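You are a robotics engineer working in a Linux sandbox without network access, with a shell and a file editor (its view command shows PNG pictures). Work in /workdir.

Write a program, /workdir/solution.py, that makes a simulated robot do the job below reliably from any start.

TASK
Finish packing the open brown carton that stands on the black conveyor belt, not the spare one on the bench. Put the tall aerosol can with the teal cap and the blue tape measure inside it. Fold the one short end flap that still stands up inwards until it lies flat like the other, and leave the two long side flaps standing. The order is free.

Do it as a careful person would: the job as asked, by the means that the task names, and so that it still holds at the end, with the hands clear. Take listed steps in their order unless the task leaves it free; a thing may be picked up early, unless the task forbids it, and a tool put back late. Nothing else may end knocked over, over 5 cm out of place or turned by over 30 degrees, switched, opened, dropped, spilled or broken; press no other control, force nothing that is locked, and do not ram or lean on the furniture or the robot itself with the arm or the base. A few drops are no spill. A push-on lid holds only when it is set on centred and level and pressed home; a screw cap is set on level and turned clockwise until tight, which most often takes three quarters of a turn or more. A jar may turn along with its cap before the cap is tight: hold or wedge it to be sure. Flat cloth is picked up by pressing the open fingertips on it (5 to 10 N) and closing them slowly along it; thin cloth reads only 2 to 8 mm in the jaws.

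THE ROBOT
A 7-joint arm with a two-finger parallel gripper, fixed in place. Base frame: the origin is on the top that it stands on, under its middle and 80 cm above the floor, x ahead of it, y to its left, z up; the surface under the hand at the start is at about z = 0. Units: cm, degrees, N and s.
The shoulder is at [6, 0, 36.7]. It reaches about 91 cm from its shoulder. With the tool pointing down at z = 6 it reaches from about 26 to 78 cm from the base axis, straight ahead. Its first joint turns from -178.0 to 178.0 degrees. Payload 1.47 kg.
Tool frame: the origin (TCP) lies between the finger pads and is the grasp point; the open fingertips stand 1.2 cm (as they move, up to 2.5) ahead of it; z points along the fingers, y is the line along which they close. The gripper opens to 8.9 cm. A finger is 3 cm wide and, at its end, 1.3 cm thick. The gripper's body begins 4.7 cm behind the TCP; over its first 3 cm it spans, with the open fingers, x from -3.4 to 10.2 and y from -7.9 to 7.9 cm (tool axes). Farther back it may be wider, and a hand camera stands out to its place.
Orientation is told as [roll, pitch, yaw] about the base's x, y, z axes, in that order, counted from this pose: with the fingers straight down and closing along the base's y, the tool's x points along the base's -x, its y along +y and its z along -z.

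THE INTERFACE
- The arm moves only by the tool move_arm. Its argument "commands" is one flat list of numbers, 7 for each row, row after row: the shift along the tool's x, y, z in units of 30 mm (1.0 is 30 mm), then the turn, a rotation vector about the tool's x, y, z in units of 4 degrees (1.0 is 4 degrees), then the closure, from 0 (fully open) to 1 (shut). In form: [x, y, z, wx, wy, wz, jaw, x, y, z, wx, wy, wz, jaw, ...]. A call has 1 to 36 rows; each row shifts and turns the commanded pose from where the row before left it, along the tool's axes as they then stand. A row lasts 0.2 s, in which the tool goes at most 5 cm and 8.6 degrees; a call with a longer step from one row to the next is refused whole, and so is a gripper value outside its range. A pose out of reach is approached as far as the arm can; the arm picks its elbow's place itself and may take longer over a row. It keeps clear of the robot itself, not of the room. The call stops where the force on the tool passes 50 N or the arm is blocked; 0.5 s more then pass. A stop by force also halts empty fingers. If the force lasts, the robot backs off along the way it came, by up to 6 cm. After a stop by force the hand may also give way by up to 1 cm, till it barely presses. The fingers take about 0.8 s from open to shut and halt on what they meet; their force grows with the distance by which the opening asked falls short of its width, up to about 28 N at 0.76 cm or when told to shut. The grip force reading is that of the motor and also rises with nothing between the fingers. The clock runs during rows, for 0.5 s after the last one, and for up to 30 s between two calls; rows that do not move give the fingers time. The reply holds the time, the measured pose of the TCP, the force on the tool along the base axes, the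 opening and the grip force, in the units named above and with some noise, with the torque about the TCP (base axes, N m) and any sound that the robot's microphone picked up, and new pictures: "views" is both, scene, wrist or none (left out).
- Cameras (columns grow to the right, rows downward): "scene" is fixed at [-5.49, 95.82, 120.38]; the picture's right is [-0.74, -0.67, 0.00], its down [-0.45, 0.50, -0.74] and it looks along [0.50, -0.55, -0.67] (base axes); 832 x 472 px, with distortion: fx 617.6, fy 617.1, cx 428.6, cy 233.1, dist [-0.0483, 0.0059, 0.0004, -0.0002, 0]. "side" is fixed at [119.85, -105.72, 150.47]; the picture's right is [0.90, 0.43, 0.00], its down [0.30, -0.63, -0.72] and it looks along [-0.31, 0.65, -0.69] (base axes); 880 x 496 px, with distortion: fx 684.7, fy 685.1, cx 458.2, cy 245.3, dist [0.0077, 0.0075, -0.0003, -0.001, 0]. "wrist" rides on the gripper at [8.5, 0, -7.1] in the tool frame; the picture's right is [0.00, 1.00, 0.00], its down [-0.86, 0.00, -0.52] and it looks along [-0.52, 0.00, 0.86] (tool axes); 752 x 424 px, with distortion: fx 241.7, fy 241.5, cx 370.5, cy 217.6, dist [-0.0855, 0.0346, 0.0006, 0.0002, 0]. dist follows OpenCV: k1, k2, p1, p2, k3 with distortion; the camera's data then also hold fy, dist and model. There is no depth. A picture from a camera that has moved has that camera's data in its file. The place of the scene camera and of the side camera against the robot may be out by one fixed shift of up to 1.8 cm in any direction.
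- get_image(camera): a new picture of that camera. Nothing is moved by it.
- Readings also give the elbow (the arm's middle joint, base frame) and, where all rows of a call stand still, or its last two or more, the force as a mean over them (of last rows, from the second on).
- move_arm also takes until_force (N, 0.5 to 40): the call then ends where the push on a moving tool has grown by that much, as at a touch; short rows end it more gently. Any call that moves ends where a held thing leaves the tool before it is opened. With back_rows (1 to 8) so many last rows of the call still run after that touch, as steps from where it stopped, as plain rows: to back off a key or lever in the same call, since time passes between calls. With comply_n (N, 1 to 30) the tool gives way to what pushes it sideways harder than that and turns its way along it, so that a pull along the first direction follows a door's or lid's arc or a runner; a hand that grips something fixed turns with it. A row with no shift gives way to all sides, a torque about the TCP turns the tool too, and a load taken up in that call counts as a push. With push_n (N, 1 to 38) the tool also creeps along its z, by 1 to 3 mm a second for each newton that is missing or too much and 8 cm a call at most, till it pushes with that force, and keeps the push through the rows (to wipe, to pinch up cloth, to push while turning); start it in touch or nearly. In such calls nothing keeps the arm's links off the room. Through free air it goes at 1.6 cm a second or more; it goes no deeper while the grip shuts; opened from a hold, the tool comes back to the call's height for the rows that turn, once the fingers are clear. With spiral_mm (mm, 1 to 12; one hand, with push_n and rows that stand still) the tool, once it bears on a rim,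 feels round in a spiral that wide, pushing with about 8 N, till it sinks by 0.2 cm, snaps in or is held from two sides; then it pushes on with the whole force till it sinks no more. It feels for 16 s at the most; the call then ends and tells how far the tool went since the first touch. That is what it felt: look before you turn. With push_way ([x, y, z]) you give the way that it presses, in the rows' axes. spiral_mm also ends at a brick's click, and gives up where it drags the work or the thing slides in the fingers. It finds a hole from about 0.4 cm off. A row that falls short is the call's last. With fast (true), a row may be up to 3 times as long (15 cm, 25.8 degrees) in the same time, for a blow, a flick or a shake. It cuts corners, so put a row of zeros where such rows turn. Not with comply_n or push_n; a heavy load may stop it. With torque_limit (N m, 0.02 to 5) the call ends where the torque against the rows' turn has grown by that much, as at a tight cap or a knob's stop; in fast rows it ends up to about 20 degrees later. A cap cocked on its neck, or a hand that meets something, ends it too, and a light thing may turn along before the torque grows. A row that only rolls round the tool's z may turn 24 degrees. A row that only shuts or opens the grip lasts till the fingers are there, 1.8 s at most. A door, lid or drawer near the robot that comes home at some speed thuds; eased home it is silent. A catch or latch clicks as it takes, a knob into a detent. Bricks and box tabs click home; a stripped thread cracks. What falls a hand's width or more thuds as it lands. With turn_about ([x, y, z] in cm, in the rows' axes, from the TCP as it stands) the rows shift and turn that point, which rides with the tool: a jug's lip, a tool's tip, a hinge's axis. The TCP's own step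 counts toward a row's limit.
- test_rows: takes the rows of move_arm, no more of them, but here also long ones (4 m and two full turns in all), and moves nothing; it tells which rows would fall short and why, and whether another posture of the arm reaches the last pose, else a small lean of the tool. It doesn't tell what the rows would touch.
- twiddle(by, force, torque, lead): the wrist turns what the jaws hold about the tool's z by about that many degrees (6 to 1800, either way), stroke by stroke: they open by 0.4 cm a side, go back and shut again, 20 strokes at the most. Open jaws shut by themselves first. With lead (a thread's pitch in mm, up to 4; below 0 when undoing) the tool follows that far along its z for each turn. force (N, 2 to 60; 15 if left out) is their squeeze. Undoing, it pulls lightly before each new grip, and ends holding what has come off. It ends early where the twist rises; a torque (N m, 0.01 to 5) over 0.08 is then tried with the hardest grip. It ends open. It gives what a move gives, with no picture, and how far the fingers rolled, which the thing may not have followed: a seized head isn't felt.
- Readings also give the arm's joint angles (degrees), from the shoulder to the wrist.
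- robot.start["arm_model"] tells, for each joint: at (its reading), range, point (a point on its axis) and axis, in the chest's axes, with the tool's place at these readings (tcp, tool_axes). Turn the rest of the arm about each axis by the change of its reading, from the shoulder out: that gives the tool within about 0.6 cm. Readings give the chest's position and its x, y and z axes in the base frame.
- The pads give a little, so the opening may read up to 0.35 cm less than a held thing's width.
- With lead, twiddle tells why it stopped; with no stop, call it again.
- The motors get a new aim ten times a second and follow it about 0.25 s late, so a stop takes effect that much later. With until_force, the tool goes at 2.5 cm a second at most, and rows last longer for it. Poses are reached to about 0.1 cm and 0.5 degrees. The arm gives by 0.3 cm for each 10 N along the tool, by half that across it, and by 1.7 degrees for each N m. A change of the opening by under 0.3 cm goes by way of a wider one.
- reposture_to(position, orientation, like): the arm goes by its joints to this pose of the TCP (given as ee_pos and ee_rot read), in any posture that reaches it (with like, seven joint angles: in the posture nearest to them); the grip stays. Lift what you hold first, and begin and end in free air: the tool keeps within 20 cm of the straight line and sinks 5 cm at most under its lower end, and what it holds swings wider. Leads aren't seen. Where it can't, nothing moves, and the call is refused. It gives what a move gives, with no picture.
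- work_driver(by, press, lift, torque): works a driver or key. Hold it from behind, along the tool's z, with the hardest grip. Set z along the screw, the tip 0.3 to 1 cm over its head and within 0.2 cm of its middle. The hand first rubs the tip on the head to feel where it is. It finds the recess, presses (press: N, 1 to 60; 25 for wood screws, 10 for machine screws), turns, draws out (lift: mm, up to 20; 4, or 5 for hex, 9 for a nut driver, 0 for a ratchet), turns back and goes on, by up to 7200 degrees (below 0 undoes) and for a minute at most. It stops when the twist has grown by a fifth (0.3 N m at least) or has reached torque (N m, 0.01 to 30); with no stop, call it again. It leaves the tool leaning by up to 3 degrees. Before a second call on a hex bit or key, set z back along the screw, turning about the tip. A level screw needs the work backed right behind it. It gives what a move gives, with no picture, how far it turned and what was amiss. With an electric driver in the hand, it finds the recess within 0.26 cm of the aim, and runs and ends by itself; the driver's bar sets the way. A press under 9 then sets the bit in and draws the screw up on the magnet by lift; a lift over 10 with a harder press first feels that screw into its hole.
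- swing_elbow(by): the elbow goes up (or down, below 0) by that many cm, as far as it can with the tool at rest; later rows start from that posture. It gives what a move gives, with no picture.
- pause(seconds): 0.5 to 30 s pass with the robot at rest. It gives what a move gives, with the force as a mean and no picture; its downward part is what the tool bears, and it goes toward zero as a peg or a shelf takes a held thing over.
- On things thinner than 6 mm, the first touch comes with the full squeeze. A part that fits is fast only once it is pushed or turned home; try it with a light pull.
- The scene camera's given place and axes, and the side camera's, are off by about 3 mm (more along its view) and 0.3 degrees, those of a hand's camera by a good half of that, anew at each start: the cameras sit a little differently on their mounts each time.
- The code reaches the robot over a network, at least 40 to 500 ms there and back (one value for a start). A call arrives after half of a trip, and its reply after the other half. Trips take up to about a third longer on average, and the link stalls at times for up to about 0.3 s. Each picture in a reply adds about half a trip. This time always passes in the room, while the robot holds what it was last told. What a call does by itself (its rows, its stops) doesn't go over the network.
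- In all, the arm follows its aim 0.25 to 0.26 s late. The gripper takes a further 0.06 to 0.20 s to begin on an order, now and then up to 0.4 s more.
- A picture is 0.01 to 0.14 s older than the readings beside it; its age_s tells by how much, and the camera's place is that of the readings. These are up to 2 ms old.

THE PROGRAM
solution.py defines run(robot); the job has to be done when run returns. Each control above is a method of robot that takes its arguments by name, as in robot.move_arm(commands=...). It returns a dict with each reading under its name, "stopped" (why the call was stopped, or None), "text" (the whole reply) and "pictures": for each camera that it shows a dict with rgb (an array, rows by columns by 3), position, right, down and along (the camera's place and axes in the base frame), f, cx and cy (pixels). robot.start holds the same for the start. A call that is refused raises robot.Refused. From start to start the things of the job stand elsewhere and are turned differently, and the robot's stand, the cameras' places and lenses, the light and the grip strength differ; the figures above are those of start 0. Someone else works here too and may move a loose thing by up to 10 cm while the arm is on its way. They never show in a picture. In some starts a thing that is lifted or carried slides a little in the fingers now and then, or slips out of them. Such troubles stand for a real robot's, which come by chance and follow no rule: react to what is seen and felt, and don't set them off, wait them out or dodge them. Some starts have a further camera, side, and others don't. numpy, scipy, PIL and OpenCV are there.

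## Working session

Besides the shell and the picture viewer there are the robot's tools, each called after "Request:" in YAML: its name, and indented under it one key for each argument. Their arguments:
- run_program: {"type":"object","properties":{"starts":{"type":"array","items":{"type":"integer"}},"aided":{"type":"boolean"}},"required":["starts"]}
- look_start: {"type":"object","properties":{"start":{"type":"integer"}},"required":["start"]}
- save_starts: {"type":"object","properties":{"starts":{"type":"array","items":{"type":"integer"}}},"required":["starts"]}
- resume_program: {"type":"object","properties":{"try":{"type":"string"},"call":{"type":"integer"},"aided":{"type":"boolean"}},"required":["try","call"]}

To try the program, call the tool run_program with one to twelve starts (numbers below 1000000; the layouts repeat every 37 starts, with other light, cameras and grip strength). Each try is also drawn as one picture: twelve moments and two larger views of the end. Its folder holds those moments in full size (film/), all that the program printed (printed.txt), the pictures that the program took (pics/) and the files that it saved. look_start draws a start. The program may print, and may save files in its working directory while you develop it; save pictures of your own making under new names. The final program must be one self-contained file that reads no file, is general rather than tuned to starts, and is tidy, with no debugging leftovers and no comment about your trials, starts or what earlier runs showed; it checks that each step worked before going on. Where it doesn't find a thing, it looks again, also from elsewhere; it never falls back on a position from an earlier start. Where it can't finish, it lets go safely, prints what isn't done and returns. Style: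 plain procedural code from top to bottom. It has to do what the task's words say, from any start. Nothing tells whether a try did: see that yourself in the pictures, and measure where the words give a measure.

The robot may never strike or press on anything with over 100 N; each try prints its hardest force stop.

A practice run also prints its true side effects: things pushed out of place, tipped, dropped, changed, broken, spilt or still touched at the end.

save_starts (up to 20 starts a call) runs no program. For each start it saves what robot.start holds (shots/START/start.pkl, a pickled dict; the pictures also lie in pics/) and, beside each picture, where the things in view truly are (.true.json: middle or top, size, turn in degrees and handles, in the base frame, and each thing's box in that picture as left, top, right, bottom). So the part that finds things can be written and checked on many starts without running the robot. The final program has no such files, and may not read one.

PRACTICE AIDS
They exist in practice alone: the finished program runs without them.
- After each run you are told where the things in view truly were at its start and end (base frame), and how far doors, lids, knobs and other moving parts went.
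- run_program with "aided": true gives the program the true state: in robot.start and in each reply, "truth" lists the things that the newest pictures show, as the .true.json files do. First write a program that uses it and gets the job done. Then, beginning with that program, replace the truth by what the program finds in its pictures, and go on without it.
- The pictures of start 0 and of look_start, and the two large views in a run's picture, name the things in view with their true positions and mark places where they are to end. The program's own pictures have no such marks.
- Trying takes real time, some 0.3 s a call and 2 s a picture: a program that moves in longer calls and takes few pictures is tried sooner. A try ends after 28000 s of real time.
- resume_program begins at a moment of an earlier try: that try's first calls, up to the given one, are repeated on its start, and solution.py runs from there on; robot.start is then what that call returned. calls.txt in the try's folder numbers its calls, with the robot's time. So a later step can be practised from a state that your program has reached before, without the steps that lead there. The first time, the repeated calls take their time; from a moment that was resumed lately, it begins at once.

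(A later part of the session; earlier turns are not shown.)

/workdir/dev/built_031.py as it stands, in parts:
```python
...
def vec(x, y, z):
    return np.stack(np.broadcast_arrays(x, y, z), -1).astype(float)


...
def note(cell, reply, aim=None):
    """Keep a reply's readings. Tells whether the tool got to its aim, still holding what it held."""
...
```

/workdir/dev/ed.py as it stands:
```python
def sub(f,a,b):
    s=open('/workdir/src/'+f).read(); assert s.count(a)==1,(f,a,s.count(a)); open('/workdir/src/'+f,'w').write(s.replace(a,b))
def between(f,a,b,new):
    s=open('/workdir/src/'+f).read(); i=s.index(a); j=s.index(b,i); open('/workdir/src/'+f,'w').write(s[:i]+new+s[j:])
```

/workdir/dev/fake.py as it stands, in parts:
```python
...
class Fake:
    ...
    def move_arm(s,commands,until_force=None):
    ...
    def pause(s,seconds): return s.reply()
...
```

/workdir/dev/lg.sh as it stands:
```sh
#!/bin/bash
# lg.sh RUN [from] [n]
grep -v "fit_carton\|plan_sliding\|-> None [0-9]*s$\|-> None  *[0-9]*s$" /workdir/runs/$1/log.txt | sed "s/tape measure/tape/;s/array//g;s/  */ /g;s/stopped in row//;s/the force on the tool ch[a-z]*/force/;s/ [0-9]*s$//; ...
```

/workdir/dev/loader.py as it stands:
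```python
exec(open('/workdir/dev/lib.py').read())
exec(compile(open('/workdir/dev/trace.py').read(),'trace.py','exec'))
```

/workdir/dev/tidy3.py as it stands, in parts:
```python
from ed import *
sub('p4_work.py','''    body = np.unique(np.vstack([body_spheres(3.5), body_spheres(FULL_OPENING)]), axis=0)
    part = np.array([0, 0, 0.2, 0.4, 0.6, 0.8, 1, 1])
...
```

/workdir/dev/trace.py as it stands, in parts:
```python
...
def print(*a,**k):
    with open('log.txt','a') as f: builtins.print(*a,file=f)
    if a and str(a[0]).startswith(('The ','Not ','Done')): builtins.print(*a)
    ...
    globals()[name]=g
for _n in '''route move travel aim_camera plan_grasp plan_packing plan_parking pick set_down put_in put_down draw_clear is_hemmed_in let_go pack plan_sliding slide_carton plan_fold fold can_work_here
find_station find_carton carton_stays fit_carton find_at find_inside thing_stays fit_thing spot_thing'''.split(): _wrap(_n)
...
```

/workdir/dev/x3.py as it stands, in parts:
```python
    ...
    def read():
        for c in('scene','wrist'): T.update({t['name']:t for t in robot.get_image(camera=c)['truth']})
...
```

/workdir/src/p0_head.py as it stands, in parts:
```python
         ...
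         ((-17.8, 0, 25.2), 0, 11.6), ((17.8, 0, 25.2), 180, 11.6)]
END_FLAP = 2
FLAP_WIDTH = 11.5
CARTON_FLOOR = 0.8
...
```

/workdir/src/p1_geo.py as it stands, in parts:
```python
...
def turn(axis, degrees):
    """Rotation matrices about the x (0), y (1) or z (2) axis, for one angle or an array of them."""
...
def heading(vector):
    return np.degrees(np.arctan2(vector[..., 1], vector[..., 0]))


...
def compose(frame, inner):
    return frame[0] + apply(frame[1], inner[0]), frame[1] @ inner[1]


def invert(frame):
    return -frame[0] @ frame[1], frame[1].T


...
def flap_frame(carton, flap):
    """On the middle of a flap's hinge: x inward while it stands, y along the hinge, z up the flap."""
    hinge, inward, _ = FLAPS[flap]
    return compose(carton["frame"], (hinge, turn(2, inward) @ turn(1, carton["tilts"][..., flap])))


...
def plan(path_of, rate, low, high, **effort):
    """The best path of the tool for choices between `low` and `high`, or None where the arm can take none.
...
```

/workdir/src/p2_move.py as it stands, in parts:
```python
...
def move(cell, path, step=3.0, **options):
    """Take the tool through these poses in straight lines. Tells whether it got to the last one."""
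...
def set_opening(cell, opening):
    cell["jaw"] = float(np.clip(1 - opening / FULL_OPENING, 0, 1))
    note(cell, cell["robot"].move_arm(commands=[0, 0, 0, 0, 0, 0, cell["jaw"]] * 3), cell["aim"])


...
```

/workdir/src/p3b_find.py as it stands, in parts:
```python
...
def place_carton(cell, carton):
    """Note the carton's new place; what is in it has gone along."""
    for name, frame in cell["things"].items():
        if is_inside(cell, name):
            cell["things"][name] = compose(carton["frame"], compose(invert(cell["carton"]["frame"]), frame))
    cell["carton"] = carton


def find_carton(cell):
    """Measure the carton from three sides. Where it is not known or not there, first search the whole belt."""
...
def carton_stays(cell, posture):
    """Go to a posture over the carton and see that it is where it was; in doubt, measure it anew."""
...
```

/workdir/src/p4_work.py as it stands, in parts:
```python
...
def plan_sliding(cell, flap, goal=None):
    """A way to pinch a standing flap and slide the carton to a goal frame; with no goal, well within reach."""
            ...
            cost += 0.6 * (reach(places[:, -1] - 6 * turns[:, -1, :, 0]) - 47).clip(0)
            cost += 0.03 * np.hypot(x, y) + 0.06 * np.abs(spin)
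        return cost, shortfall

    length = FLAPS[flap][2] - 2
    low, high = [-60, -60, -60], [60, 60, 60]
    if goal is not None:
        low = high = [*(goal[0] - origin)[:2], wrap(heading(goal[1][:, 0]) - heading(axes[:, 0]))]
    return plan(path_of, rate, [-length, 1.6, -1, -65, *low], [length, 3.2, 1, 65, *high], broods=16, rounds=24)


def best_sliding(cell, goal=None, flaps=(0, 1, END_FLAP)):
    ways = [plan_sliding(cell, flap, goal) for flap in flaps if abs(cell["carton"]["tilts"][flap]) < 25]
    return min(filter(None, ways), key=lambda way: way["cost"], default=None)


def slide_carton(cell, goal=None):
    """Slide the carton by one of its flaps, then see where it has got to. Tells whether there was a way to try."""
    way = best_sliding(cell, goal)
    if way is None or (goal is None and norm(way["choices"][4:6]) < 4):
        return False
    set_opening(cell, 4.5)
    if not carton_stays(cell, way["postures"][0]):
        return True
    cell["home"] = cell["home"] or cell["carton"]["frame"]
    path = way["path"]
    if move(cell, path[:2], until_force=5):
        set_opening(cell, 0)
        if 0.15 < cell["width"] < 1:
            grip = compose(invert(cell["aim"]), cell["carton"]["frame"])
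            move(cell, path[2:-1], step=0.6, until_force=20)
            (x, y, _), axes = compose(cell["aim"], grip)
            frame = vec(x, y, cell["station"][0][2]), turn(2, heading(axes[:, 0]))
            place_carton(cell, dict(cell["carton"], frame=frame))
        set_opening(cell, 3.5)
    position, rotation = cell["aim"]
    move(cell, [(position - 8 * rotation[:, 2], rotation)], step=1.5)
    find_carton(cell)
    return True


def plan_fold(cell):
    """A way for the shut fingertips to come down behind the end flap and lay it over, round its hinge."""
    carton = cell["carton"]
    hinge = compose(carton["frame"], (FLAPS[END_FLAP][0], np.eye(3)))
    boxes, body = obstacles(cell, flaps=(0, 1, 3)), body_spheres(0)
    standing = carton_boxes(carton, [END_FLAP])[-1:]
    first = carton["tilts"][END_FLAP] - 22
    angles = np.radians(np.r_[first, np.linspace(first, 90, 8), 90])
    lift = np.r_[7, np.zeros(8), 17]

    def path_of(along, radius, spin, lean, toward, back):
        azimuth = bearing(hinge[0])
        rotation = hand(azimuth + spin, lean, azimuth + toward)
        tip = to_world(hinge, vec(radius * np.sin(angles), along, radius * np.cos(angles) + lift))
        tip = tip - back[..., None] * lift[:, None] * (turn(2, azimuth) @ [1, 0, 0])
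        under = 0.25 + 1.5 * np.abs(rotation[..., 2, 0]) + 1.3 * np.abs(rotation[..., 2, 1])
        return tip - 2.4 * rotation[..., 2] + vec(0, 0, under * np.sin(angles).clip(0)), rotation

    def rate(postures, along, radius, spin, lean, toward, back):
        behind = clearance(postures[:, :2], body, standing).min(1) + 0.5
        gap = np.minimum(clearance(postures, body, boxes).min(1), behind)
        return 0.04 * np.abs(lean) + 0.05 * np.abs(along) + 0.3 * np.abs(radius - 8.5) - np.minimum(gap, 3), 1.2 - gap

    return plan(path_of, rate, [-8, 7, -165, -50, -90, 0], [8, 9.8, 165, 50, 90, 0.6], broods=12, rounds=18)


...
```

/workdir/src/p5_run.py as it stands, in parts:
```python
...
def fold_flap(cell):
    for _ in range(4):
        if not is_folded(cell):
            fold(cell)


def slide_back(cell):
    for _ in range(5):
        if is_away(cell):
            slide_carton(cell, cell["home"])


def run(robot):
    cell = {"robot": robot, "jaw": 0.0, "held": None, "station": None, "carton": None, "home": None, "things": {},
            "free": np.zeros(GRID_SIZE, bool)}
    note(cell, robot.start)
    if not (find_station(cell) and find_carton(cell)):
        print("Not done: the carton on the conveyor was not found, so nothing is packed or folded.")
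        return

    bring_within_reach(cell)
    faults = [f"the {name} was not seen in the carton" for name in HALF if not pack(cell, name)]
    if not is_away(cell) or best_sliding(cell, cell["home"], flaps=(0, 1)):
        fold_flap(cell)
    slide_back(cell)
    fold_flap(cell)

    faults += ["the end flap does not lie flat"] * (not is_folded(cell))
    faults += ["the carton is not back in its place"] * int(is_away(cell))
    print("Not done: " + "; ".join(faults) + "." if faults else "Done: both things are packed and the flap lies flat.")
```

```bash
cd /workdir/dev; cat > tidy4.py <<'EOF'
from ed import *
sub('p4_work.py','''    return plan(path_of, rate, [-length, 1.6, -1, -65, *low], [length, 3.2, 1, 65, *high], broods=16, rounds=24)


def best_sliding(cell, goal=None, flaps=(0, 1, END_FLAP)):
    ways = [plan_sliding(cell, flap, goal) for flap in flaps if abs(cell["carton"]["tilts"][flap]) < 25]
''','''    way = plan(path_of, rate, [-length, 1.6, -1, -65, *low], [length, 3.2, 1, 65, *high], broods=16, rounds=24)
    return way and dict(way, flap=flap)


def best_sliding(cell, goal, flaps):
    ways = [plan_sliding(cell, flap, goal) for flap in flaps if abs(cell["carton"]["tilts"][flap]) < 35]
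''')
between('p4_work.py','def slide_carton(','def plan_fold(','''def drag(cell, path, flap):
    """With a flap pinched, take the carton along a path and leave that flap upright."""
    grip = compose(invert(cell["aim"]), cell["carton"]["frame"])
    move(cell, path, step=0.6, until_force=20)
    (x, y, _), axes = compose(cell["aim"], grip)
    place_carton(cell, dict(cell["carton"], frame=(vec(x, y, cell["station"][0][2]), turn(2, heading(axes[:, 0])))))
    on_flap = compose(invert(flap_frame(cell["carton"], flap)), cell["aim"])
    if abs(cell["carton"]["tilts"][flap]) > 6:
        cell["carton"]["tilts"][flap] = 0
        move(cell, [compose(flap_frame(cell["carton"], flap), on_flap)], step=0.4, until_force=20)


def slide_carton(cell, goal=None, flaps=(*SIDE_FLAPS, END_FLAP)):
    """Slide the carton by one of its flaps, then see where it has got to. Tells whether there was a way to try."""
    way = best_sliding(cell, goal, flaps)
    if way is None or (goal is None and norm(way["choices"][4:6]) < 4):
        return False
    set_opening(cell, 4.5)
    if not carton_stays(cell, way["postures"][0]):
        return True
    cell["home"] = cell["home"] or cell["carton"]["frame"]
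    if move(cell, way["path"][:2], until_force=5):
        set_opening(cell, 0)
        if 0.15 < cell["width"] < 1:
            drag(cell, way["path"][2:-1], way["flap"])
        set_opening(cell, 3.5)
    position, rotation = cell["aim"]
    move(cell, [(position - 8 * rotation[:, 2], rotation)], step=1.5)
    find_carton(cell)
    return True


''')
sub('p0_head.py','END_FLAP = 2\n','SIDE_FLAPS, END_FLAP = (0, 1), 2\n')
sub('p5_run.py','''def slide_back(cell):
''','''def leaning_flaps(cell, degrees):
    return [flap for flap in SIDE_FLAPS if abs(cell["carton"]["tilts"][flap]) > degrees]


def straighten_flaps(cell):
    for flap in leaning_flaps(cell, 10):
        slide_carton(cell, cell["carton"]["frame"], [flap])


def slide_back(cell):
''')
sub('p5_run.py','''best_sliding(cell, cell["home"], flaps=(0, 1)):
        fold_flap(cell)
    slide_back(cell)
    fold_flap(cell)
''','''best_sliding(cell, cell["home"], SIDE_FLAPS):
        fold_flap(cell)
    straighten_flaps(cell)
    slide_back(cell)
    fold_flap(cell)
    straighten_flaps(cell)
''')
sub('p5_run.py','''    faults += ["the carton is not back''','''    faults += ["a side flap does not stand"] * bool(leaning_flaps(cell, 20))
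    faults += ["the carton is not back''')
EOF
python tidy4.py; sed -i 's/plan_sliding slide_carton/plan_sliding slide_carton drag/' trace.py; tail -32 ../src/p5_run.py; cp loader.py ../solution.py
```

```text
def straighten_flaps(cell):
    for flap in leaning_flaps(cell, 10):
        slide_carton(cell, cell["carton"]["frame"], [flap])


def slide_back(cell):
    for _ in range(5):
        if is_away(cell):
            slide_carton(cell, cell["home"])


def run(robot):
    cell = {"robot": robot, "jaw": 0.0, "held": None, "station": None, "carton": None, "home": None, "things": {},
            "free": np.zeros(GRID_SIZE, bool)}
    note(cell, robot.start)
    if not (find_station(cell) and find_carton(cell)):
        print("Not done: the carton on the conveyor was not found, so nothing is packed or folded.")
        return

    bring_within_reach(cell)
    faults = [f"the {name} was not seen in the carton" for name in HALF if not pack(cell, name)]
    if not is_away(cell) or best_sliding(cell, cell["home"], SIDE_FLAPS):
        fold_flap(cell)
    straighten_flaps(cell)
    slide_back(cell)
    fold_flap(cell)
    straighten_flaps(cell)

    faults += ["the end flap does not lie flat"] * (not is_folded(cell))
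    faults += ["a side flap does not stand"] * bool(leaning_flaps(cell, 20))
    faults += ["the carton is not back in its place"] * int(is_away(cell))
    print("Not done: " + "; ".join(faults) + "." if faults else "Done: both things are packed and the flap lies flat.")
```

Request:
run_program:
  starts: [111,148,150,158,159,168,171,173]
  aided: true

```text
start 111: the program ran to its end; ended at 550 s after 237 calls; force stops 0; side effects: none; picture: runs/038_start111/film.png
truly, at the start (base frame, cm): contact cleaner can middle [85.4, -20.8, 8.1], turned -102.0 degrees; tape measure middle [73.2, -10.1, 3.3], turned 178.0 degrees; trailing flap of the open carton middle [72.6, 28.8, 31.5], turned to 3.0 degrees (shut 90.0, open 0.0)
truly, at the end (base frame, cm): contact cleaner can middle [79.9, 42.6, 9.5], turned -84.0 degrees; open carton top [81.3, 44.0, 1.4], turned 59.0 degrees; tape measure middle [76.5, 33.1, 4.7], turned -61.0 degrees; trailing flap of the open carton middle [75.2, 33.6, 25.8], turned to 89.6 degrees (shut 90.0, open 0.0); back flap of the open carton middle [71.4, 49.9, 32.0], turned to 2.8 degrees (shut 90.0, open 0.0); front flap of the open carton middle [91.7, 37.9, 32.0], turned to -1.8 degrees (shut 90.0, open 0.0); lid middle [79.9, 42.6, 16.7], turned -84.0 degrees
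truly, parts that move: trailing flap of the open carton turns from 90 (shut) to 0 (open) degrees: 3 at the start, 3 to 94.8 on the way, 89.6 at the end; start button slides from 0 (shut) to 5 (open) mm: -0 at the start, -0 to -0 on the way, -0 at the end; stop button slides from 0 (shut) to 5 (open) mm: -0 at the start, -0 to -0 on the way, -0 at the end; main switch turns from 0 (shut) to 90 (open) degrees: 90 at the start, 90 to 90 on the way, 90 at the end; reset button slides from 0 (shut) to 5 (open) mm: -0 at the start, -0 to -0 on the way, -0 at the end; air valve turns from 0 (shut) to 90 (open) degrees: 90 at the start, 90 to 90 on the way, 90 at the end; jog button slides from 0 (shut) to 5 (open) mm: -0 at the start, -0 to -0 on the way, -0 at the end; front flap of the open carton turns from 90 (shut) to 0 (open) degrees: -2 at the start, -2.1 to -1.8 on the way, -1.8 at the end
Done: both things are packed and the flap lies flat.

start 148: the program ran to its end; ended at 587 s after 254 calls; force stops 0; side effects: none; picture: runs/038_start148/film.png
truly, at the start (base frame, cm): contact cleaner can middle [85.4, -20.8, 8.1], turned -102.0 degrees; tape measure middle [73.2, -10.1, 3.3], turned 178.0 degrees; trailing flap of the open carton middle [72.6, 28.8, 31.5], turned to 3.0 degrees (shut 90.0, open 0.0)
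truly, at the end (base frame, cm): contact cleaner can middle [76.0, 44.2, 9.5], turned 18.0 degrees; open carton top [80.9, 44.5, 1.4], turned 60.0 degrees; trailing flap of the open carton middle [74.8, 34.1, 25.8], turned to 89.5 degrees (shut 90.0, open 0.0); back flap of the open carton middle [70.6, 50.5, 32.0], turned to -0.5 degrees (shut 90.0, open 0.0); front flap of the open carton middle [91.3, 38.4, 32.0], turned to -2.2 degrees (shut 90.0, open 0.0); lid middle [76.0, 44.2, 16.7], turned 18.0 degrees; leading flap of the open carton middle [87.0, 54.9, 25.8], turned to 89.3 degrees (shut 90.0, open 0.0)
truly, parts that move: trailing flap of the open carton turns from 90 (shut) to 0 (open) degrees: 3 at the start, 3 to 94.6 on the way, 89.5 at the end; start button slides from 0 (shut) to 5 (open) mm: -0 at the start, -0 to -0 on the way, -0 at the end; stop button slides from 0 (shut) to 5 (open) mm: -0 at the start, -0 to -0 on the way, -0 at the end; main switch turns from 0 (shut) to 90 (open) degrees: 90 at the start, 90 to 90 on the way, 90 at the end; reset button slides from 0 (shut) to 5 (open) mm: -0 at the start, -0 to -0 on the way, -0 at the end; air valve turns from 0 (shut) to 90 (open) degrees: 90 at the start, 90 to 90 on the way, 90 at the end; front flap of the open carton turns from 90 (shut) to 0 (open) degrees: -2 at the start, -2.2 to -2 on the way, -2.2 at the end; jog button slides from 0 (shut) to 5 (open) mm: -0 at the start, -0 to -0 on the way, -0 at the end
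Done: both things are packed and the flap lies flat.

start 150: the program ran to its end; ended at 616 s after 243 calls; force stops 0; side effects: none; picture: runs/038_start150/film.png
truly, at the start (base frame, cm): contact cleaner can middle [78.3, -20.4, 8.1], turned 176.0 degrees; open carton top [73.1, 41.5, 1.4], turned 147.0 degrees; tape measure middle [41.5, -10.7, 3.3], turned 154.0 degrees; trailing flap of the open carton middle [87.7, 31.8, 31.5], turned to 3.0 degrees (shut 90.0, open 0.0); back flap of the open carton middle [66.4, 31.4, 32.0], turned to -3.0 degrees (shut 90.0, open 0.0)
truly, at the end (base frame, cm): contact cleaner can middle [78.9, 40.1, 9.5], turned -173.0 degrees; open carton top [72.9, 41.7, 1.4], turned 147.0 degrees; tape measure middle [71.8, 34.5, 4.7], turned -101.0 degrees; trailing flap of the open carton middle [83.1, 35.2, 25.8], turned to 89.6 degrees (shut 90.0, open 0.0); back flap of the open carton middle [66.5, 31.8, 32.0], turned to -0.6 degrees (shut 90.0, open 0.0); front flap of the open carton middle [79.5, 51.8, 32.0], turned to -2.0 degrees (shut 90.0, open 0.0); leading flap of the open carton middle [62.8, 48.3, 25.8], turned to 89.3 degrees (shut 90.0, open 0.0); lid middle [78.9, 40.1, 16.7], turned -173.0 degrees; arm tip roller middle [116.1, 45.0, 50.1], turned to -0.0 degrees (shut 0.0, open 360.0)
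truly, parts that move: trailing flap of the open carton turns from 90 (shut) to 0 (open) degrees: 3 at the start, 3 to 93 on the way, 89.6 at the end; back flap of the open carton turns from 90 (shut) to 0 (open) degrees: -3 at the start, -3 to -0.4 on the way, -0.6 at the end; start button slides from 0 (shut) to 5 (open) mm: -0 at the start, -0 to -0 on the way, -0 at the end; main switch turns from 0 (shut) to 90 (open) degrees: 90 at the start, 90 to 90 on the way, 90 at the end; stop button slides from 0 (shut) to 5 (open) mm: -0 at the start, -0 to -0 on the way, -0 at the end; reset button slides from 0 (shut) to 5 (open) mm: -0 at the start, -0 to -0 on the way, -0 at the end; air valve turns from 0 (shut) to 90 (open) degrees: 90 at the start, 90 to 90 on the way, 90 at the end; jog button slides from 0 (shut) to 5 (open) mm: -0 at the start, -0 to -0 on the way, -0 at the end
Done: both things are packed and the flap lies flat.

start 158: the program ran to its end; ended at 615 s after 257 calls; force stops 0; side effects: none; picture: runs/038_start158/film.png
truly, at the start (base frame, cm): contact cleaner can middle [39.2, -62.2, 8.1], turned -178.0 degrees; tape measure middle [32.6, -43.6, 3.3], turned 6.0 degrees; trailing flap of the open carton middle [68.4, -13.6, 31.5], turned to 3.0 degrees (shut 90.0, open 0.0); leading flap of the spare carton middle [50.3, 30.3, 30.9], turned to 6.0 degrees (shut 90.0, open 0.0); front flap of the spare carton middle [29.4, 33.7, 31.3], turned to -6.0 degrees (shut 90.0, open 0.0)
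truly, at the end (base frame, cm): contact cleaner can middle [79.1, -17.7, 9.5], turned 11.0 degrees; open carton top [83.2, -22.2, 1.4], turned -29.0 degrees; trailing flap of the open carton middle [72.7, -16.3, 25.8], turned to 89.5 degrees (shut 90.0, open 0.0); front flap of the open carton middle [77.3, -32.8, 32.0], turned to -2.9 degrees (shut 90.0, open 0.0); back flap of the open carton middle [89.1, -11.7, 32.0], turned to -2.1 degrees (shut 90.0, open 0.0); lid middle [79.1, -17.7, 16.7], turned 11.0 degrees; leading flap of the open carton middle [93.8, -28.0, 25.8], turned to 89.2 degrees (shut 90.0, open 0.0)
truly, parts that move: trailing flap of the open carton turns from 90 (shut) to 0 (open) degrees: 3 at the start, 3 to 94.5 on the way, 89.5 at the end; leading flap of the spare carton turns from 90 (shut) to 0 (open) degrees: 6 at the start, 6 to 6 on the way, 6 at the end; front flap of the spare carton turns from 90 (shut) to 0 (open) degrees: -6 at the start, -6 to -6 on the way, -6 at the end; front flap of the open carton turns from 90 (shut) to 0 (open) degrees: -2 at the start, -2.9 to -1.1 on the way, -2.9 at the end; back flap of the open carton turns from 90 (shut) to 0 (open) degrees: -3 at the start, -3.1 to -2 on the way, -2.1 at the end; leading flap of the open carton turns from 90 (shut) to 0 (open) degrees: 89.9 at the start, 89.2 to 89.9 on the way, 89.2 at the end; start button slides from 0 (shut) to 5 (open) mm: -0 at the start, -0 to -0 on the way, -0 at the end; stop button slides from 0 (shut) to 5 (open) mm: -0 at the start, -0 to -0 on the way, -0 at the end
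Done: both things are packed and the flap lies flat.

start 159: the program ran to its end; ended at 541 s after 304 calls; force stops 0; side effects: lube on the floor; lube/cap on the floor; lube/cap was pushed out of place; lube/cap came off; lube/cap was dropped, not set down; picture: runs/038_start159/film.png
truly, at the start (base frame, cm): contact cleaner can middle [53.8, -69.3, 8.1], turned 68.0 degrees; tape measure middle [34.2, -43.1, 3.3], turned 54.0 degrees; trailing flap of the open carton middle [72.1, -13.7, 31.5], turned to 3.0 degrees (shut 90.0, open 0.0)
truly, at the end (base frame, cm): contact cleaner can middle [40.7, -163.7, -76.7], turned -8.0 degrees; trailing flap of the open carton middle [77.3, -12.2, 25.8], turned to 89.8 degrees (shut 90.0, open 0.0); back flap of the open carton middle [85.1, 3.0, 32.0], turned to -2.6 degrees (shut 90.0, open 0.0); front flap of the open carton middle [92.5, -19.9, 32.0], turned to -2.0 degrees (shut 90.0, open 0.0); leading flap of the open carton middle [100.3, -4.8, 25.8], turned to 89.3 degrees (shut 90.0, open 0.0)
truly, parts that move: trailing flap of the open carton turns from 90 (shut) to 0 (open) degrees: 3 at the start, 3 to 94.2 on the way, 89.8 at the end; front flap of the open carton turns from 90 (shut) to 0 (open) degrees: -2 at the start, -2 to -2 on the way, -2 at the end; start button slides from 0 (shut) to 5 (open) mm: -0 at the start, -0 to -0 on the way, -0 at the end; main switch turns from 0 (shut) to 90 (open) degrees: 90 at the start, 90 to 90 on the way, 90 at the end; stop button slides from 0 (shut) to 5 (open) mm: -0 at the start, -0 to -0 on the way, -0 at the end; reset button slides from 0 (shut) to 5 (open) mm: -0 at the start, -0 to -0 on the way, -0 at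 the end; air valve turns from 0 (shut) to 90 (open) degrees: 90 at the start, 90 to 90 on the way, 90 at the end; jog button slides from 0 (shut) to 5 (open) mm: -0 at the start, -0 to -0 on the way, -0 at the end
The can slipped out of the fingers.
Not done: the can was not seen in the carton.

start 168: the program ran to its end; ended at 575 s after 249 calls; force stops 0; side effects: none; picture: runs/038_start168/film.png
truly, at the start (base frame, cm): contact cleaner can middle [88.9, -11.7, 8.1], turned 8.0 degrees; tape measure middle [53.4, -9.6, 3.3], turned -137.0 degrees; trailing flap of the open carton middle [57.8, 45.4, 31.5], turned to 3.0 degrees (shut 90.0, open 0.0); leading flap of the spare carton middle [19.2, 62.0, 30.9], turned to 6.0 degrees (shut 90.0, open 0.0); front flap of the spare carton middle [2.0, 49.6, 31.3], turned to -6.0 degrees (shut 90.0, open 0.0)
truly, at the end (base frame, cm): contact cleaner can middle [66.2, 51.4, 9.5], turned 167.0 degrees; trailing flap of the open carton middle [61.5, 49.3, 25.8], turned to 89.8 degrees (shut 90.0, open 0.0); back flap of the open carton middle [61.6, 66.2, 32.0], turned to -0.3 degrees (shut 90.0, open 0.0); front flap of the open carton middle [78.5, 49.3, 32.0], turned to -2.0 degrees (shut 90.0, open 0.0); lid middle [66.2, 51.4, 16.7], turned 167.0 degrees
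truly, parts that move: trailing flap of the open carton turns from 90 (shut) to 0 (open) degrees: 3 at the start, 3 to 94.5 on the way, 89.8 at the end; leading flap of the spare carton turns from 90 (shut) to 0 (open) degrees: 6 at the start, 6 to 6 on the way, 6 at the end; front flap of the spare carton turns from 90 (shut) to 0 (open) degrees: -6 at the start, -6 to -6 on the way, -6 at the end; front flap of the open carton turns from 90 (shut) to 0 (open) degrees: -2 at the start, -2 to -2 on the way, -2 at the end; back flap of the open carton turns from 90 (shut) to 0 (open) degrees: -3 at the start, -3 to -0.3 on the way, -0.3 at the end; start button slides from 0 (shut) to 5 (open) mm: -0 at the start, -0 to -0 on the way, -0 at the end; main switch turns from 0 (shut) to 90 (open) degrees: 90 at the start, 90 to 90 on the way, 90 at the end; stop button slides from 0 (shut) to 5 (open) mm: -0 at the start, -0 to -0 on the way, -0 at the end
Done: both things are packed and the flap lies flat.

start 171: the program ran to its end; ended at 552 s after 245 calls; force stops 0; side effects: carton was pushed out of place; picture: runs/038_start171/film.png
truly, at the start (base frame, cm): contact cleaner can middle [81.1, -20.2, 8.1], turned 173.0 degrees; tape measure middle [61.1, -14.6, 3.3], turned -51.0 degrees; trailing flap of the open carton middle [61.9, 55.7, 31.5], turned to 3.0 degrees (shut 90.0, open 0.0); leading flap of the spare carton middle [19.2, 52.0, 30.9], turned to 6.0 degrees (shut 90.0, open 0.0); front flap of the spare carton middle [2.0, 39.6, 31.3], turned to -6.0 degrees (shut 90.0, open 0.0); back flap of the spare carton middle [2.0, 64.6, 31.3], turned to -8.0 degrees (shut 90.0, open 0.0); front flap of the open carton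 middle [68.3, 35.5, 32.0], turned to -2.0 degrees (shut 90.0, open 0.0)
truly, at the end (base frame, cm): contact cleaner can middle [39.0, 45.1, 9.5], turned -99.0 degrees; tape measure middle [43.6, 36.6, 4.7], turned 144.0 degrees; trailing flap of the open carton middle [32.5, 42.7, 25.8], turned to 89.7 degrees (shut 90.0, open 0.0); front flap of the open carton middle [44.5, 30.8, 32.0], turned to 1.3 degrees (shut 90.0, open 0.0); back flap of the open carton middle [44.7, 54.7, 32.0], turned to -3.3 degrees (shut 90.0, open 0.0); leading flap of the spare carton middle [19.2, 52.0, 30.9], turned to 6.0 degrees (shut 90.0, open 0.0); front flap of the spare carton middle [2.0, 39.6, 31.3], turned to -6.0 degrees (shut 90.0, open 0.0); leading flap of the open carton middle [56.6, 42.4, 25.8], turned to 89.4 degrees (shut 90.0, open 0.0); lid middle [39.0, 45.1, 16.7], turned -99.0 degrees
truly, parts that move: trailing flap of the open carton turns from 90 (shut) to 0 (open) degrees: 3 at the start, 3 to 92.5 on the way, 89.7 at the end; leading flap of the spare carton turns from 90 (shut) to 0 (open) degrees: 6 at the start, 6 to 6 on the way, 6 at the end; front flap of the spare carton turns from 90 (shut) to 0 (open) degrees: -6 at the start, -6 to -6 on the way, -6 at the end; back flap of the spare carton turns from 90 (shut) to 0 (open) degrees: -8 at the start, -8 to -8 on the way, -8 at the end; front flap of the open carton turns from 90 (shut) to 0 (open) degrees: -2 at the start, -17.7 to 1.3 on the way, 1.3 at the end; leading flap of the open carton turns from 90 (shut) to 0 (open) degrees: 89.9 at the start, 89.3 to 89.9 on the way, 89.4 at the end; back flap of the open carton turns from 90 (shut) to 0 (open) degrees: -3 at the start, -3.3 to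 -3 on the way, -3.3 at the end; start button slides from 0 (shut) to 5 (open) mm: -0 at the start, -0 to -0 on the way, -0 at the end
Not done: the carton is not back in its place.

start 173: the program ran to its end; ended at 511 s after 215 calls; force stops 0; side effects: none; picture: runs/038_start173/film.png
truly, at the start (base frame, cm): contact cleaner can middle [62.9, -28.4, 7.5], turned -6.0 degrees; open carton top [42.4, 46.9, 0.8], turned -60.0 degrees; tape measure middle [34.8, -50.4, 2.7], turned -114.0 degrees; trailing flap of the open carton middle [33.8, 62.2, 30.9], turned to 3.0 degrees (shut 90.0, open 0.0)
truly, at the end (base frame, cm): contact cleaner can middle [41.2, 51.8, 8.9], turned -152.0 degrees; open carton top [41.7, 46.4, 0.8], turned -60.0 degrees; tape measure middle [32.7, 47.7, 4.1], turned -85.0 degrees; trailing flap of the open carton middle [35.6, 56.8, 25.2], turned to 89.7 degrees (shut 90.0, open 0.0); arm tip roller middle [50.3, 50.3, 49.5], turned to -0.0 degrees (shut 0.0, open 360.0); folding arm middle [62.7, 62.7, 58.6], turned to -0.0 degrees (shut 0.0, open 70.0); front flap of the open carton middle [31.8, 40.6, 31.4], turned to 3.9 degrees (shut 90.0, open 0.0); rear emergency stop middle [23.3, 87.7, 60.6], slid to 0.0 (shut 0.0, open 0.8); back flap of the open carton middle [52.2, 52.5, 31.4], turned to -3.0 degrees (shut 90.0, open 0.0); leading flap of the open carton middle [47.8, 36.0, 25.2], turned to 89.3 degrees (shut 90.0, open 0.0); lid middle [41.2, 51.8, 16.1], turned -152.0 degrees
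truly, parts that move: trailing flap of the open carton turns from 90 (shut) to 0 (open) degrees: 3 at the start, 3 to 94.4 on the way, 89.7 at the end; start button slides from 0 (shut) to 5 (open) mm: -0 at the start, -0 to -0 on the way, -0 at the end; stop button slides from 0 (shut) to 5 (open) mm: -0 at the start, -0 to -0 on the way, -0 at the end; main switch turns from 0 (shut) to 90 (open) degrees: 90 at the start, 90 to 90 on the way, 90 at the end; reset button slides from 0 (shut) to 5 (open) mm: -0 at the start, -0 to -0 on the way, -0 at the end; air valve turns from 0 (shut) to 90 (open) degrees: 90 at the start, 90 to 90 on the way, 90 at the end; jog button slides from 0 (shut) to 5 (open) mm: -0 at the start, -0 to -0 on the way, -0 at the end; speed dial turns from 0 (shut) to 90 (open) degrees: 45 at the start, 45 to 45 on the way, 45 at the end
Done: both things are packed and the flap lies flat.
```

```bash
cd /workdir; echo == 171; grep -n "plan_sliding\|slide_carton\|find_carton\|! t\|drag\|fold" runs/038_start171/log.txt | sed "s/array//g;s/[][()',]//g;s/  */ /g" | cut -c1-140; echo == 159; dev/lg.sh 038_start159 | grep -n "" | sed -n '28,52p'
```

```text
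== 171
7:42 find_carton -> True at 31.1 -0.3 -38 -1.2 -2.8 3.9 err 0.4 1.8 -0.8 0.9 54s
10: 42 plan_sliding 0 -> None 18s
11: 42 plan_sliding 1 -> cost 5.4 8.6 2. -0.9 -29.9 -32.1 -4.7 37.5 19s
12: 42 plan_sliding 2 -> cost 5.8 -8.8 1.6 0.6 19.3 -31.9 -4.7 38.1 21s
16: 95 drag 1 -> None 15s
20: 112 find_carton -> True at -0.4 -3.6 -1 -4.1 -13.8 1.1 err 0.3 -0.8 2.1 -1.9 24s
21:112 slide_carton -> True 132s
24: 112 plan_fold -> cost -1.2 -6.5 8.5 87.9 0. 86.1 0. 7s
43: ! t 225.8 stopped in row 13: the force on the tool chan at 43.12 37.38 5.26 aim 43.2 37.4 3.9 F 0.5 -0.2 -2.0 w 3.2 
63: ! t 333.9 stopped in row 12: the force on the tool chan at 64.42 -16.01 15.73 aim 64.4 -16. 14.3 F 0.2 0.4 -1.8 w 6.48 
82: ! t 421.1 stopped in row 11: the force on the tool chan at 38.99 44.43 17.28 aim 38.9 44.4 15.6 F -0.9 0.5 -3.8 w 6.49 
89:439 plan_sliding 0 -> None 4s
90:439 plan_sliding 1 -> cost -1.6 15.1 3.2 0.9 -0. 31.6 3. -36.8 3s
91: 439 plan_fold -> cost -1.2 -6.5 8.5 90.1 -0. 12.4 0.2 3s
95: ! t 477.7 stopped in row 26: the force on the tool chan at 34.86 35.87 28.06 aim 34.9 35.8 27.7 F 0.0 -0.4 0.9 w 0.02 
99: 499 find_carton -> True at -0.5 -2.8 -1 -0.3 -18.7 91.6 err 0.7 3. -2.8 1.5 35s
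100:499 fold -> None 85s
101: 499 plan_sliding 1 -> cost -2.6 -12.8 3.2 -0.3 0. 0. 0. 0. 5s
105: 532 drag 1 -> None 12s
109: 550 find_carton -> True at -0.2 -3.2 -0 -3. 1.9 93.9 err 0.1 0.3 0.6 4.2 26s
110:550 slide_carton -> True 70s
111: 550 plan_sliding 0 -> None 3s
112: 550 plan_sliding 1 -> None 21s
113:550 slide_carton -> False 24s
114: 550 plan_sliding 0 -> None 9s
115: 550 plan_sliding 1 -> None 14s
116:550 slide_carton -> False 23s
117: 550 plan_sliding 0 -> None 3s
118: 550 plan_sliding 1 -> None 10s
119:550 slide_carton -> False 14s
120: 550 plan_sliding 0 -> None 3s
121: 550 plan_sliding 1 -> None 9s
122:550 slide_carton -> False 12s
123: 550 plan_sliding 0 -> None 3s
124: 550 plan_sliding 1 -> None 9s
125:550 slide_carton -> False 12s
== 159
28: 221 fit_thing tape 3 180 0.626
29: 221 find_inside tape True at 66.7 -4.9 4.8 up 0. 0. 1. err -0.1 -0. 0. 1
30:221 pack tape True
31: 235 spot_thing can 54.0 -69.0 98.0 -66.0 107.0 -71.0
32: 253 fit_thing can 10 180 0.775
33: 253 fit_thing can 1 180 0.775
34: 253 find_at can True at 53.8 -69.5 8.8 up 0. 0. 1. err 0. -0.2 0. 0
35: 253 plan_grasp can cost 4.4 0.1 40.3 1.1
36: 264 fit_thing can 0 0 0.905
37: 264 fit_thing can 4 20 0.914
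38: 264 thing_stays can True at 53.8 -69.5 8.8 up 0. 0. 1. err 0. -0.2 0. 0
39: 272 fit_thing can 0 0 0.898
40: 272 fit_thing can 4 20 0.902
41: 272 thing_stays can True at 53.8 -69.5 8.8 up 0. 0. 1. err 0. -0.2 0. 0
42:The can slipped out of the fingers.
43: ! t 283.4 13: the held thing left the to at 53.71 -69.39 27.55 aim 53.2 -68.6 36.2 F 0.2 -0.3 -0.1 w 0.0 heard: pop thu
44: 285 pick can False
45: 299 fit_thing can 10 180 0.000
46: 299 find_at can False at 53.8 -69.5 8.8 up 0. 0. 1. err 13.1 93.7 85. -82 WRONG REST
47: 313 spot_thing can 
48: 313 find_inside can False at 53.8 -69.5 8.8 up 0. 0. 1. err 13.1 93.7 85. -82 WRONG REST
49: 327 spot_thing can 98.0 -66.0 107.0 -71.0
50: 356 spot_thing can 107.0 -70.0
51: 375 fit_thing can 10 180 0.000
52: 375 find_at can False at 53.8 -69.5 8.8 up 0. 0. 1. err 13.1 93.7 85. -82 WRONG REST
```

```bash
cd /workdir; awk '$2>270 && $2<288' runs/038_start159/calls.txt | tr '\n' ';'; grep "held thing left" runs/038_start159/log.txt; grep -h -A1 "The can slipped" runs/030_start87/log.txt runs/030_start93/log.txt | cut -c1-220; grep -h "held can" runs/038*/log.txt runs/030*/log.txt runs/029*/log.txt | awk '{print}' | sed 's/FM.*//;s/  */ /g' | cut -c1-60 | sort | uniq -c | sort -k1,1nr | head -40
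cat > dev/x8.py <<'EOF'
exec(open('/workdir/dev/built_031.py').read())
def run(robot):
    cell={"robot":robot,"jaw":1.0,"held":None}
    note(cell,robot.start)
    pos,rot=cell['pose']
    def show(r):
        T={t['name']:t for t in r['truth']}
        o='t %.1f z %.1f w %.2f grip %.1f F %s '%(r['clock'],r['ee_pos'][2],r['width'],r['finger_force'],r['wrist_force'])
        for n in ('contact cleaner can','lid'):
            if n in T: o+='%s %s tilt %s '%(n[-3:],(np.array(T[n].get('centre') or T[n]['top'])-r['ee_pos']).round(1),T[n].get('tilt'))
        print(o,[l for l in r['text'].split('\n') if 'heard' in l])
    for k in range(7):
        shift=rot.T@[0,0,1.2]/3
        r=robot.move_arm(commands=[*map(float,shift),0,0,0,1.0]*2,views='wrist'); show(r)
        if r['width']<1: break
EOF
cp dev/x8.py solution.py
```

```text
139 272.3 s move_arm;140 273.4 s pause;141 273.5 s get_image;142 278.4 s move_arm;143 280.2 s move_arm;144 283.4 s move_arm;145 285.6 s move_arm;146 287.6 s move_arm;   ! t 283.4 stopped in row 13: the held thing left the to at [53.71, -69.39, 27.55] aim [ 53.2 -68.6  36.2] F [0.2, -0.3, -0.1] w 0.0 ['heard: pop, thud, thud, thud']
The can slipped out of the fingers.
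   ! t 403.1 the held thing left the tool; the commanded p at [59.43, -33.83, 35.16] aim [ 65.7 -16.2  40.6] F [1.0, 0.8, -1.4] w 0.01 []
--
The can slipped out of the fingers.
   ! t 276.8 stopped in row 18: the held thing left the to at [48.1, -31.53, 31.42] aim [ 48.1 -31.4  35. ] F [0.2, -0.1, 1.1] w 0.0 ['heard: thud']
      1  held can off [ 0. -0. 0.] tilt 1 1 r [ 0.1 -0. ] 
      1  held can off [ 0. -0. 0.] tilt 1 1 r [-0.1 0. ] 
      1  held can off [ 0. -0.2 -0. ] tilt 7 7 r [0.5 0.8] 
      1  held can off [ 0.1 -0. -0. ] tilt 5 5 r [0.4 0.4] 
      1  held can off [ 0.1 -0.1 0.1] tilt 19 19 r [1.6 1.5] 
      1  held can off [ 0.1 -0.1 0.1] tilt 9 9 r [0.8 0.5] 
      1  held can off [ 0.1 0. -0. ] tilt 5 5 r [0.2 0.5] 
      1  held can off [ 0.2 -0. 0. ] tilt 22 22 r [2.1 1.6] 
      1  held can off [ 0.2 -0. 0.1] tilt 30 31 r [ 3.3 -0.7] 
      1  held can off [ 0.3 -0.1 0. ] tilt 0 1 r [-0.1 0.3] 
      1  held can off [ 0.3 0.1 -0. ] tilt 0 0 r [ 0.3 -0. ] 
      1  held can off [-0. -0.1 -0. ] tilt 0 0 r [ 0.1 -0. ] 
      1  held can off [-0. -0.1 -0. ] tilt 20 20 r [1.6 1.5] 
      1  held can off [-0. 0. 0.1] tilt 0 0 r [-0. -0.] 
      1  held can off [-0. 0.1 0. ] tilt 2 0 r [0.1 0.1] 
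      1  held can off [-0.1 -0. -0. ] tilt 2 2 r [-0.2 0.2] 
      1  held can off [-0.1 -0. 0.1] tilt 7 8 r [0.9 0.2] 
      1  held can off [-0.1 0. -0.1] tilt 32 32 r [2.6 2.4] 
      1  held can off [-0.1 0.1 -0. ] tilt 28 28 r [2.4 2.1] 
      1  held can off [-0.2 -0. 0.1] tilt 10 10 r [1.1 0.7] 
      1  held can off [-0.2 -0.1 0.1] tilt 0 0 r [0.1 0.2] 
      1  held can off [-0.2 0.2 -0. ] tilt 1 0 r [ 0.2 -0.1] 
      1  held can off [-0.3 0.1 0.1] tilt 9 9 r [1.1 1. ] 
      1  held can off [-0.4 -0.1 0.1] tilt 25 25 r [2.3 2.1] 
      1  held can off [0. 0. 3.3] tilt 2 0 r [-0.1 0. ] 
      1  held can off [0.3 0. 0.1] tilt 11 11 r [0.7 1. ] 
      1  held can off [0.5 0.2 3.2] tilt 7 6 r [-0.5 1. ] 
```

Request:
resume_program:
  try: "038_start159"
  call: 143
  aided: true

```text
start 159: the program ran to its end; ended at 279 s after 4 calls; force stops 0; side effects: lube on the floor; lube/cap was pushed out of place; carton was pushed out of place; lube/cap came off; lube/cap was dropped, not set down; picture: runs/039_start159/film.png
truly, at the start (base frame, cm): contact cleaner can middle [53.8, -69.3, 8.1], turned 68.0 degrees; tape measure middle [34.2, -43.1, 3.3], turned 54.0 degrees; trailing flap of the open carton middle [72.1, -13.7, 31.5], turned to 3.0 degrees (shut 90.0, open 0.0)
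truly, at the end (base frame, cm): contact cleaner can middle [51.5, -87.0, -35.7], turned 159.0 degrees; tape measure middle [66.7, -5.2, 4.7], turned 115.0 degrees; trailing flap of the open carton middle [63.6, -7.0, 31.5], turned to 3.0 degrees (shut 90.0, open 0.0); lid middle [67.3, -60.6, 2.3], turned 11.0 degrees; start button middle [75.7, -53.7, 6.6], slid to -0.0 (shut 0.0, open 0.5); box of wood screws middle [64.6, -47.1, 2.6], turned -42.0 degrees; stop button middle [79.6, -57.6, 6.6], slid to -0.0 (shut 0.0, open 0.5); reset button middle [83.5, -61.5, 6.6], slid to -0.0 (shut 0.0, open 0.5); light bulb box middle [55.0, -38.3, 5.9], turned -37.0 degrees; jog button middle [87.4, -65.4, 6.6], slid to -0.0 (shut 0.0, open 0.5); main switch middle [82.0, -48.1, 7.2], turned to 90.0 degrees (shut 0.0, open 90.0); box of wood screws middle [71.3, -40.4, 2.6], turned -49.0 degrees; air valve middle [87.7, -53.7, 7.2], turned to 90.0 degrees (shut 0.0, open 90.0); arm button middle [91.2, -69.3, 6.6], slid to -0.0 (shut 0.0, open 0.5); light bulb box middle [48.3, -30.9, 5.9], turned -51.0 degrees; speed dial middle [93.0, -59.0, 7.2], turned to 45.0 degrees (shut 0.0, open 90.0)
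truly, parts that move: trailing flap of the open carton turns from 90 (shut) to 0 (open) degrees: 3 at the start, 3 to 3 on the way, 3 at the end; front flap of the open carton turns from 90 (shut) to 0 (open) degrees: -2 at the start, -2 to -2 on the way, -2 at the end; start button slides from 0 (shut) to 5 (open) mm: -0 at the start, -0 to -0 on the way, -0 at the end; main switch turns from 0 (shut) to 90 (open) degrees: 90 at the start, 90 to 90 on the way, 90 at the end; stop button slides from 0 (shut) to 5 (open) mm: -0 at the start, -0 to -0 on the way, -0 at the end; reset button slides from 0 (shut) to 5 (open) mm: -0 at the start, -0 to -0 on the way, -0 at the end; air valve turns from 0 (shut) to 90 (open) degrees: 90 at the start, 90 to 90 on the way, 90 at the end; jog button slides from 0 (shut) to 5 (open) mm: -0 at the start, -0 to -0 on the way, -0 at the end
t 275.6 z 18.4 w 6.47 grip 28.0 F [0.6, -0.3, -4.0] can [-0.1  0.2 -8. ] tilt 1 lid [-0.1  0.2 -0.8] tilt 1  []
t 276.9 z 21.0 w 6.47 grip 28.0 F [0.0, -0.5, -2.5] can [-0.1  0.2 -8.1] tilt 0 lid [-0.1  0.1 -0.9] tilt 0  []
t 278.1 z 23.3 w 5.39 grip 0.0 F [0.1, -0.6, -1.4] can [  1.6  -4.8 -14.5] tilt 23 lid [  9.5  -1.8 -11.6] tilt 137  ['heard: pop']
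t 279.0 z 23.6 w 0.02 grip 16.7 F [0.0, -0.4, 1.4] can [  0.  -15.8 -37.4] tilt 162 lid [ 14.1   8.9 -21.2] tilt 178  ['heard: thud']
```

```bash
cd /workdir; cat > dev/x9.py <<'EOF'
exec(open('/workdir/dev/built_031.py').read())
OVER=0.4
def run(robot):
    cell={"robot":robot,"jaw":1.0,"held":None}
    note(cell,robot.start)
    pos,rot=cell['pose']
    def show(r):
        T={t['name']:t for t in r.get('truth',[])}
        o='t %.1f z %.1f w %.2f grip %.1f F %s %s '%(r['clock'],r['ee_pos'][2],r['width'],r['finger_force'],r['wrist_force'],r['stopped'])
        for n in ('contact cleaner can','lid'):
            if n in T: o+='%s %s tilt %s '%(n[-3:],(np.array(T[n].get('centre') or T[n]['top'])-pos*[1,1,0]).round(1),T[n].get('tilt'))
        print(o,[l for l in r['text'].split('\n') if 'heard' in l])
    jaw=1-(cell['width']-OVER)/8.9
    show(robot.move_arm(commands=[0,0,0,0,0,0,jaw]*3))
    shift=rot.T@[0,0,1.0]/3
    show(robot.move_arm(commands=[*map(float,shift),0,0,0,jaw]*20,views='wrist'))
    robot.pause(seconds=3)
    show(robot.move_arm(commands=[0,0,0,0,0,0,jaw],views='wrist'))
EOF
cp dev/x9.py solution.py
```

```text
(no output)
```

Request:
resume_program:
  try: "038_start159"
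  call: 143
  aided: true

```text
start 159: the program ran to its end; ended at 286 s after 4 calls; force stops 0; side effects: carton was pushed out of place; lube/cap is still touched; picture: runs/040_start159/film.png
truly, at the start (base frame, cm): contact cleaner can middle [53.8, -69.3, 8.1], turned 68.0 degrees; tape measure middle [34.2, -43.1, 3.3], turned 54.0 degrees; trailing flap of the open carton middle [72.1, -13.7, 31.5], turned to 3.0 degrees (shut 90.0, open 0.0)
truly, at the end (base frame, cm): contact cleaner can middle [53.8, -69.4, 28.1], turned 68.0 degrees; trailing flap of the open carton middle [63.6, -7.0, 31.5], turned to 3.0 degrees (shut 90.0, open 0.0); lid middle [53.7, -69.5, 35.4], turned 68.0 degrees; start button middle [75.7, -53.7, 6.6], slid to -0.0 (shut 0.0, open 0.5); stop button middle [79.6, -57.6, 6.6], slid to -0.0 (shut 0.0, open 0.5); box of wood screws middle [64.6, -47.1, 2.6], turned -42.0 degrees; reset button middle [83.5, -61.5, 6.6], slid to -0.0 (shut 0.0, open 0.5); light bulb box middle [55.0, -38.3, 5.9], turned -37.0 degrees; jog button middle [87.4, -65.4, 6.6], slid to -0.0 (shut 0.0, open 0.5)
truly, parts that move: trailing flap of the open carton turns from 90 (shut) to 0 (open) degrees: 3 at the start, 3 to 3 on the way, 3 at the end; start button slides from 0 (shut) to 5 (open) mm: -0 at the start, -0 to -0 on the way, -0 at the end; stop button slides from 0 (shut) to 5 (open) mm: -0 at the start, -0 to -0 on the way, -0 at the end; reset button slides from 0 (shut) to 5 (open) mm: -0 at the start, -0 to -0 on the way, -0 at the end; jog button slides from 0 (shut) to 5 (open) mm: -0 at the start, -0 to -0 on the way, -0 at the end; main switch turns from 0 (shut) to 90 (open) degrees: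 90 at the start, 90 to 90 on the way, 90 at the end; air valve turns from 0 (shut) to 90 (open) degrees: 90 at the start, 90 to 90 on the way, 90 at the end; arm button slides from 0 (shut) to 5 (open) mm: -0 at the start, -0 to -0 on the way, -0 at the end
t 275.8 z 16.2 w 6.47 grip 15.2 F [0.4, -0.6, 0.5] None can [-0.1  0.2  8.1] tilt 0 lid [-0.1  0.1 15.3] tilt 0  []
t 281.2 z 36.2 w 6.47 grip 14.5 F [-0.2, -0.7, -2.2] None can [-0.1  0.1 28.2] tilt 0 lid [-0.2  0.  35.4] tilt 0  []
t 285.7 z 36.2 w 6.47 grip 14.3 F [0.2, -0.3, -3.3] None can [-0.1  0.1 28.1] tilt 0 lid [-0.2  0.  35.4] tilt 0  []
```

```bash
cd /workdir; sed 's/^OVER=0.4/OVER=0.8/' dev/x9.py > solution.py
```

```text
(no output)
```

Request:
resume_program:
  try: "038_start159"
  call: 143
  aided: true

```text
start 159: the program ran to its end; ended at 285 s after 4 calls; force stops 0; side effects: carton was pushed out of place; lube/cap is still touched; picture: runs/041_start159/film.png
truly, at the start (base frame, cm): contact cleaner can middle [53.8, -69.3, 8.1], turned 68.0 degrees; tape measure middle [34.2, -43.1, 3.3], turned 54.0 degrees; trailing flap of the open carton middle [72.1, -13.7, 31.5], turned to 3.0 degrees (shut 90.0, open 0.0)
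truly, at the end (base frame, cm): contact cleaner can middle [53.7, -69.4, 28.1], turned 68.0 degrees; trailing flap of the open carton middle [63.6, -7.0, 31.5], turned to 3.0 degrees (shut 90.0, open 0.0); lid middle [53.8, -69.4, 35.3], turned 68.0 degrees; start button middle [75.7, -53.7, 6.6], slid to -0.0 (shut 0.0, open 0.5); stop button middle [79.6, -57.6, 6.6], slid to -0.0 (shut 0.0, open 0.5); box of wood screws middle [64.6, -47.1, 2.6], turned -42.0 degrees; reset button middle [83.5, -61.5, 6.6], slid to -0.0 (shut 0.0, open 0.5); light bulb box middle [55.0, -38.3, 5.9], turned -37.0 degrees; jog button middle [87.4, -65.4, 6.6], slid to -0.0 (shut 0.0, open 0.5)
truly, parts that move: trailing flap of the open carton turns from 90 (shut) to 0 (open) degrees: 3 at the start, 3 to 3 on the way, 3 at the end; start button slides from 0 (shut) to 5 (open) mm: -0 at the start, -0 to -0 on the way, -0 at the end; stop button slides from 0 (shut) to 5 (open) mm: -0 at the start, -0 to -0 on the way, -0 at the end; reset button slides from 0 (shut) to 5 (open) mm: -0 at the start, -0 to -0 on the way, -0 at the end; jog button slides from 0 (shut) to 5 (open) mm: -0 at the start, -0 to -0 on the way, -0 at the end; main switch turns from 0 (shut) to 90 (open) degrees: 90 at the start, 90 to 90 on the way, 90 at the end; air valve turns from 0 (shut) to 90 (open) degrees: 90 at the start, 90 to 90 on the way, 90 at the end; arm button slides from 0 (shut) to 5 (open) mm: -0 at the start, -0 to -0 on the way, -0 at the end
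t 275.8 z 16.2 w 6.47 grip 28.1 F [0.4, 0.0, 0.7] None can [-0.1  0.2  8.1] tilt 0 lid [-0.1  0.1 15.3] tilt 0  []
t 280.7 z 36.1 w 6.47 grip 27.9 F [0.6, -1.1, -3.6] None can [-0.2  0.1 28.1] tilt 0 lid [-0.1  0.1 35.3] tilt 0  []
t 285.2 z 36.1 w 6.47 grip 27.4 F [-0.4, -0.1, -2.2] None can [-0.2  0.1 28.1] tilt 0 lid [-0.1  0.1 35.3] tilt 0  []
```

```bash
cd /workdir; sed -e "s/jaw=1-(cell\['width'\]-OVER)\/8.9/jaw=1-(6.5-0.8)\/8.9/" dev/x9.py > solution.py; grep -n "jaw=" solution.py
```

```text
13:    jaw=1-(6.5-0.8)/8.9
```

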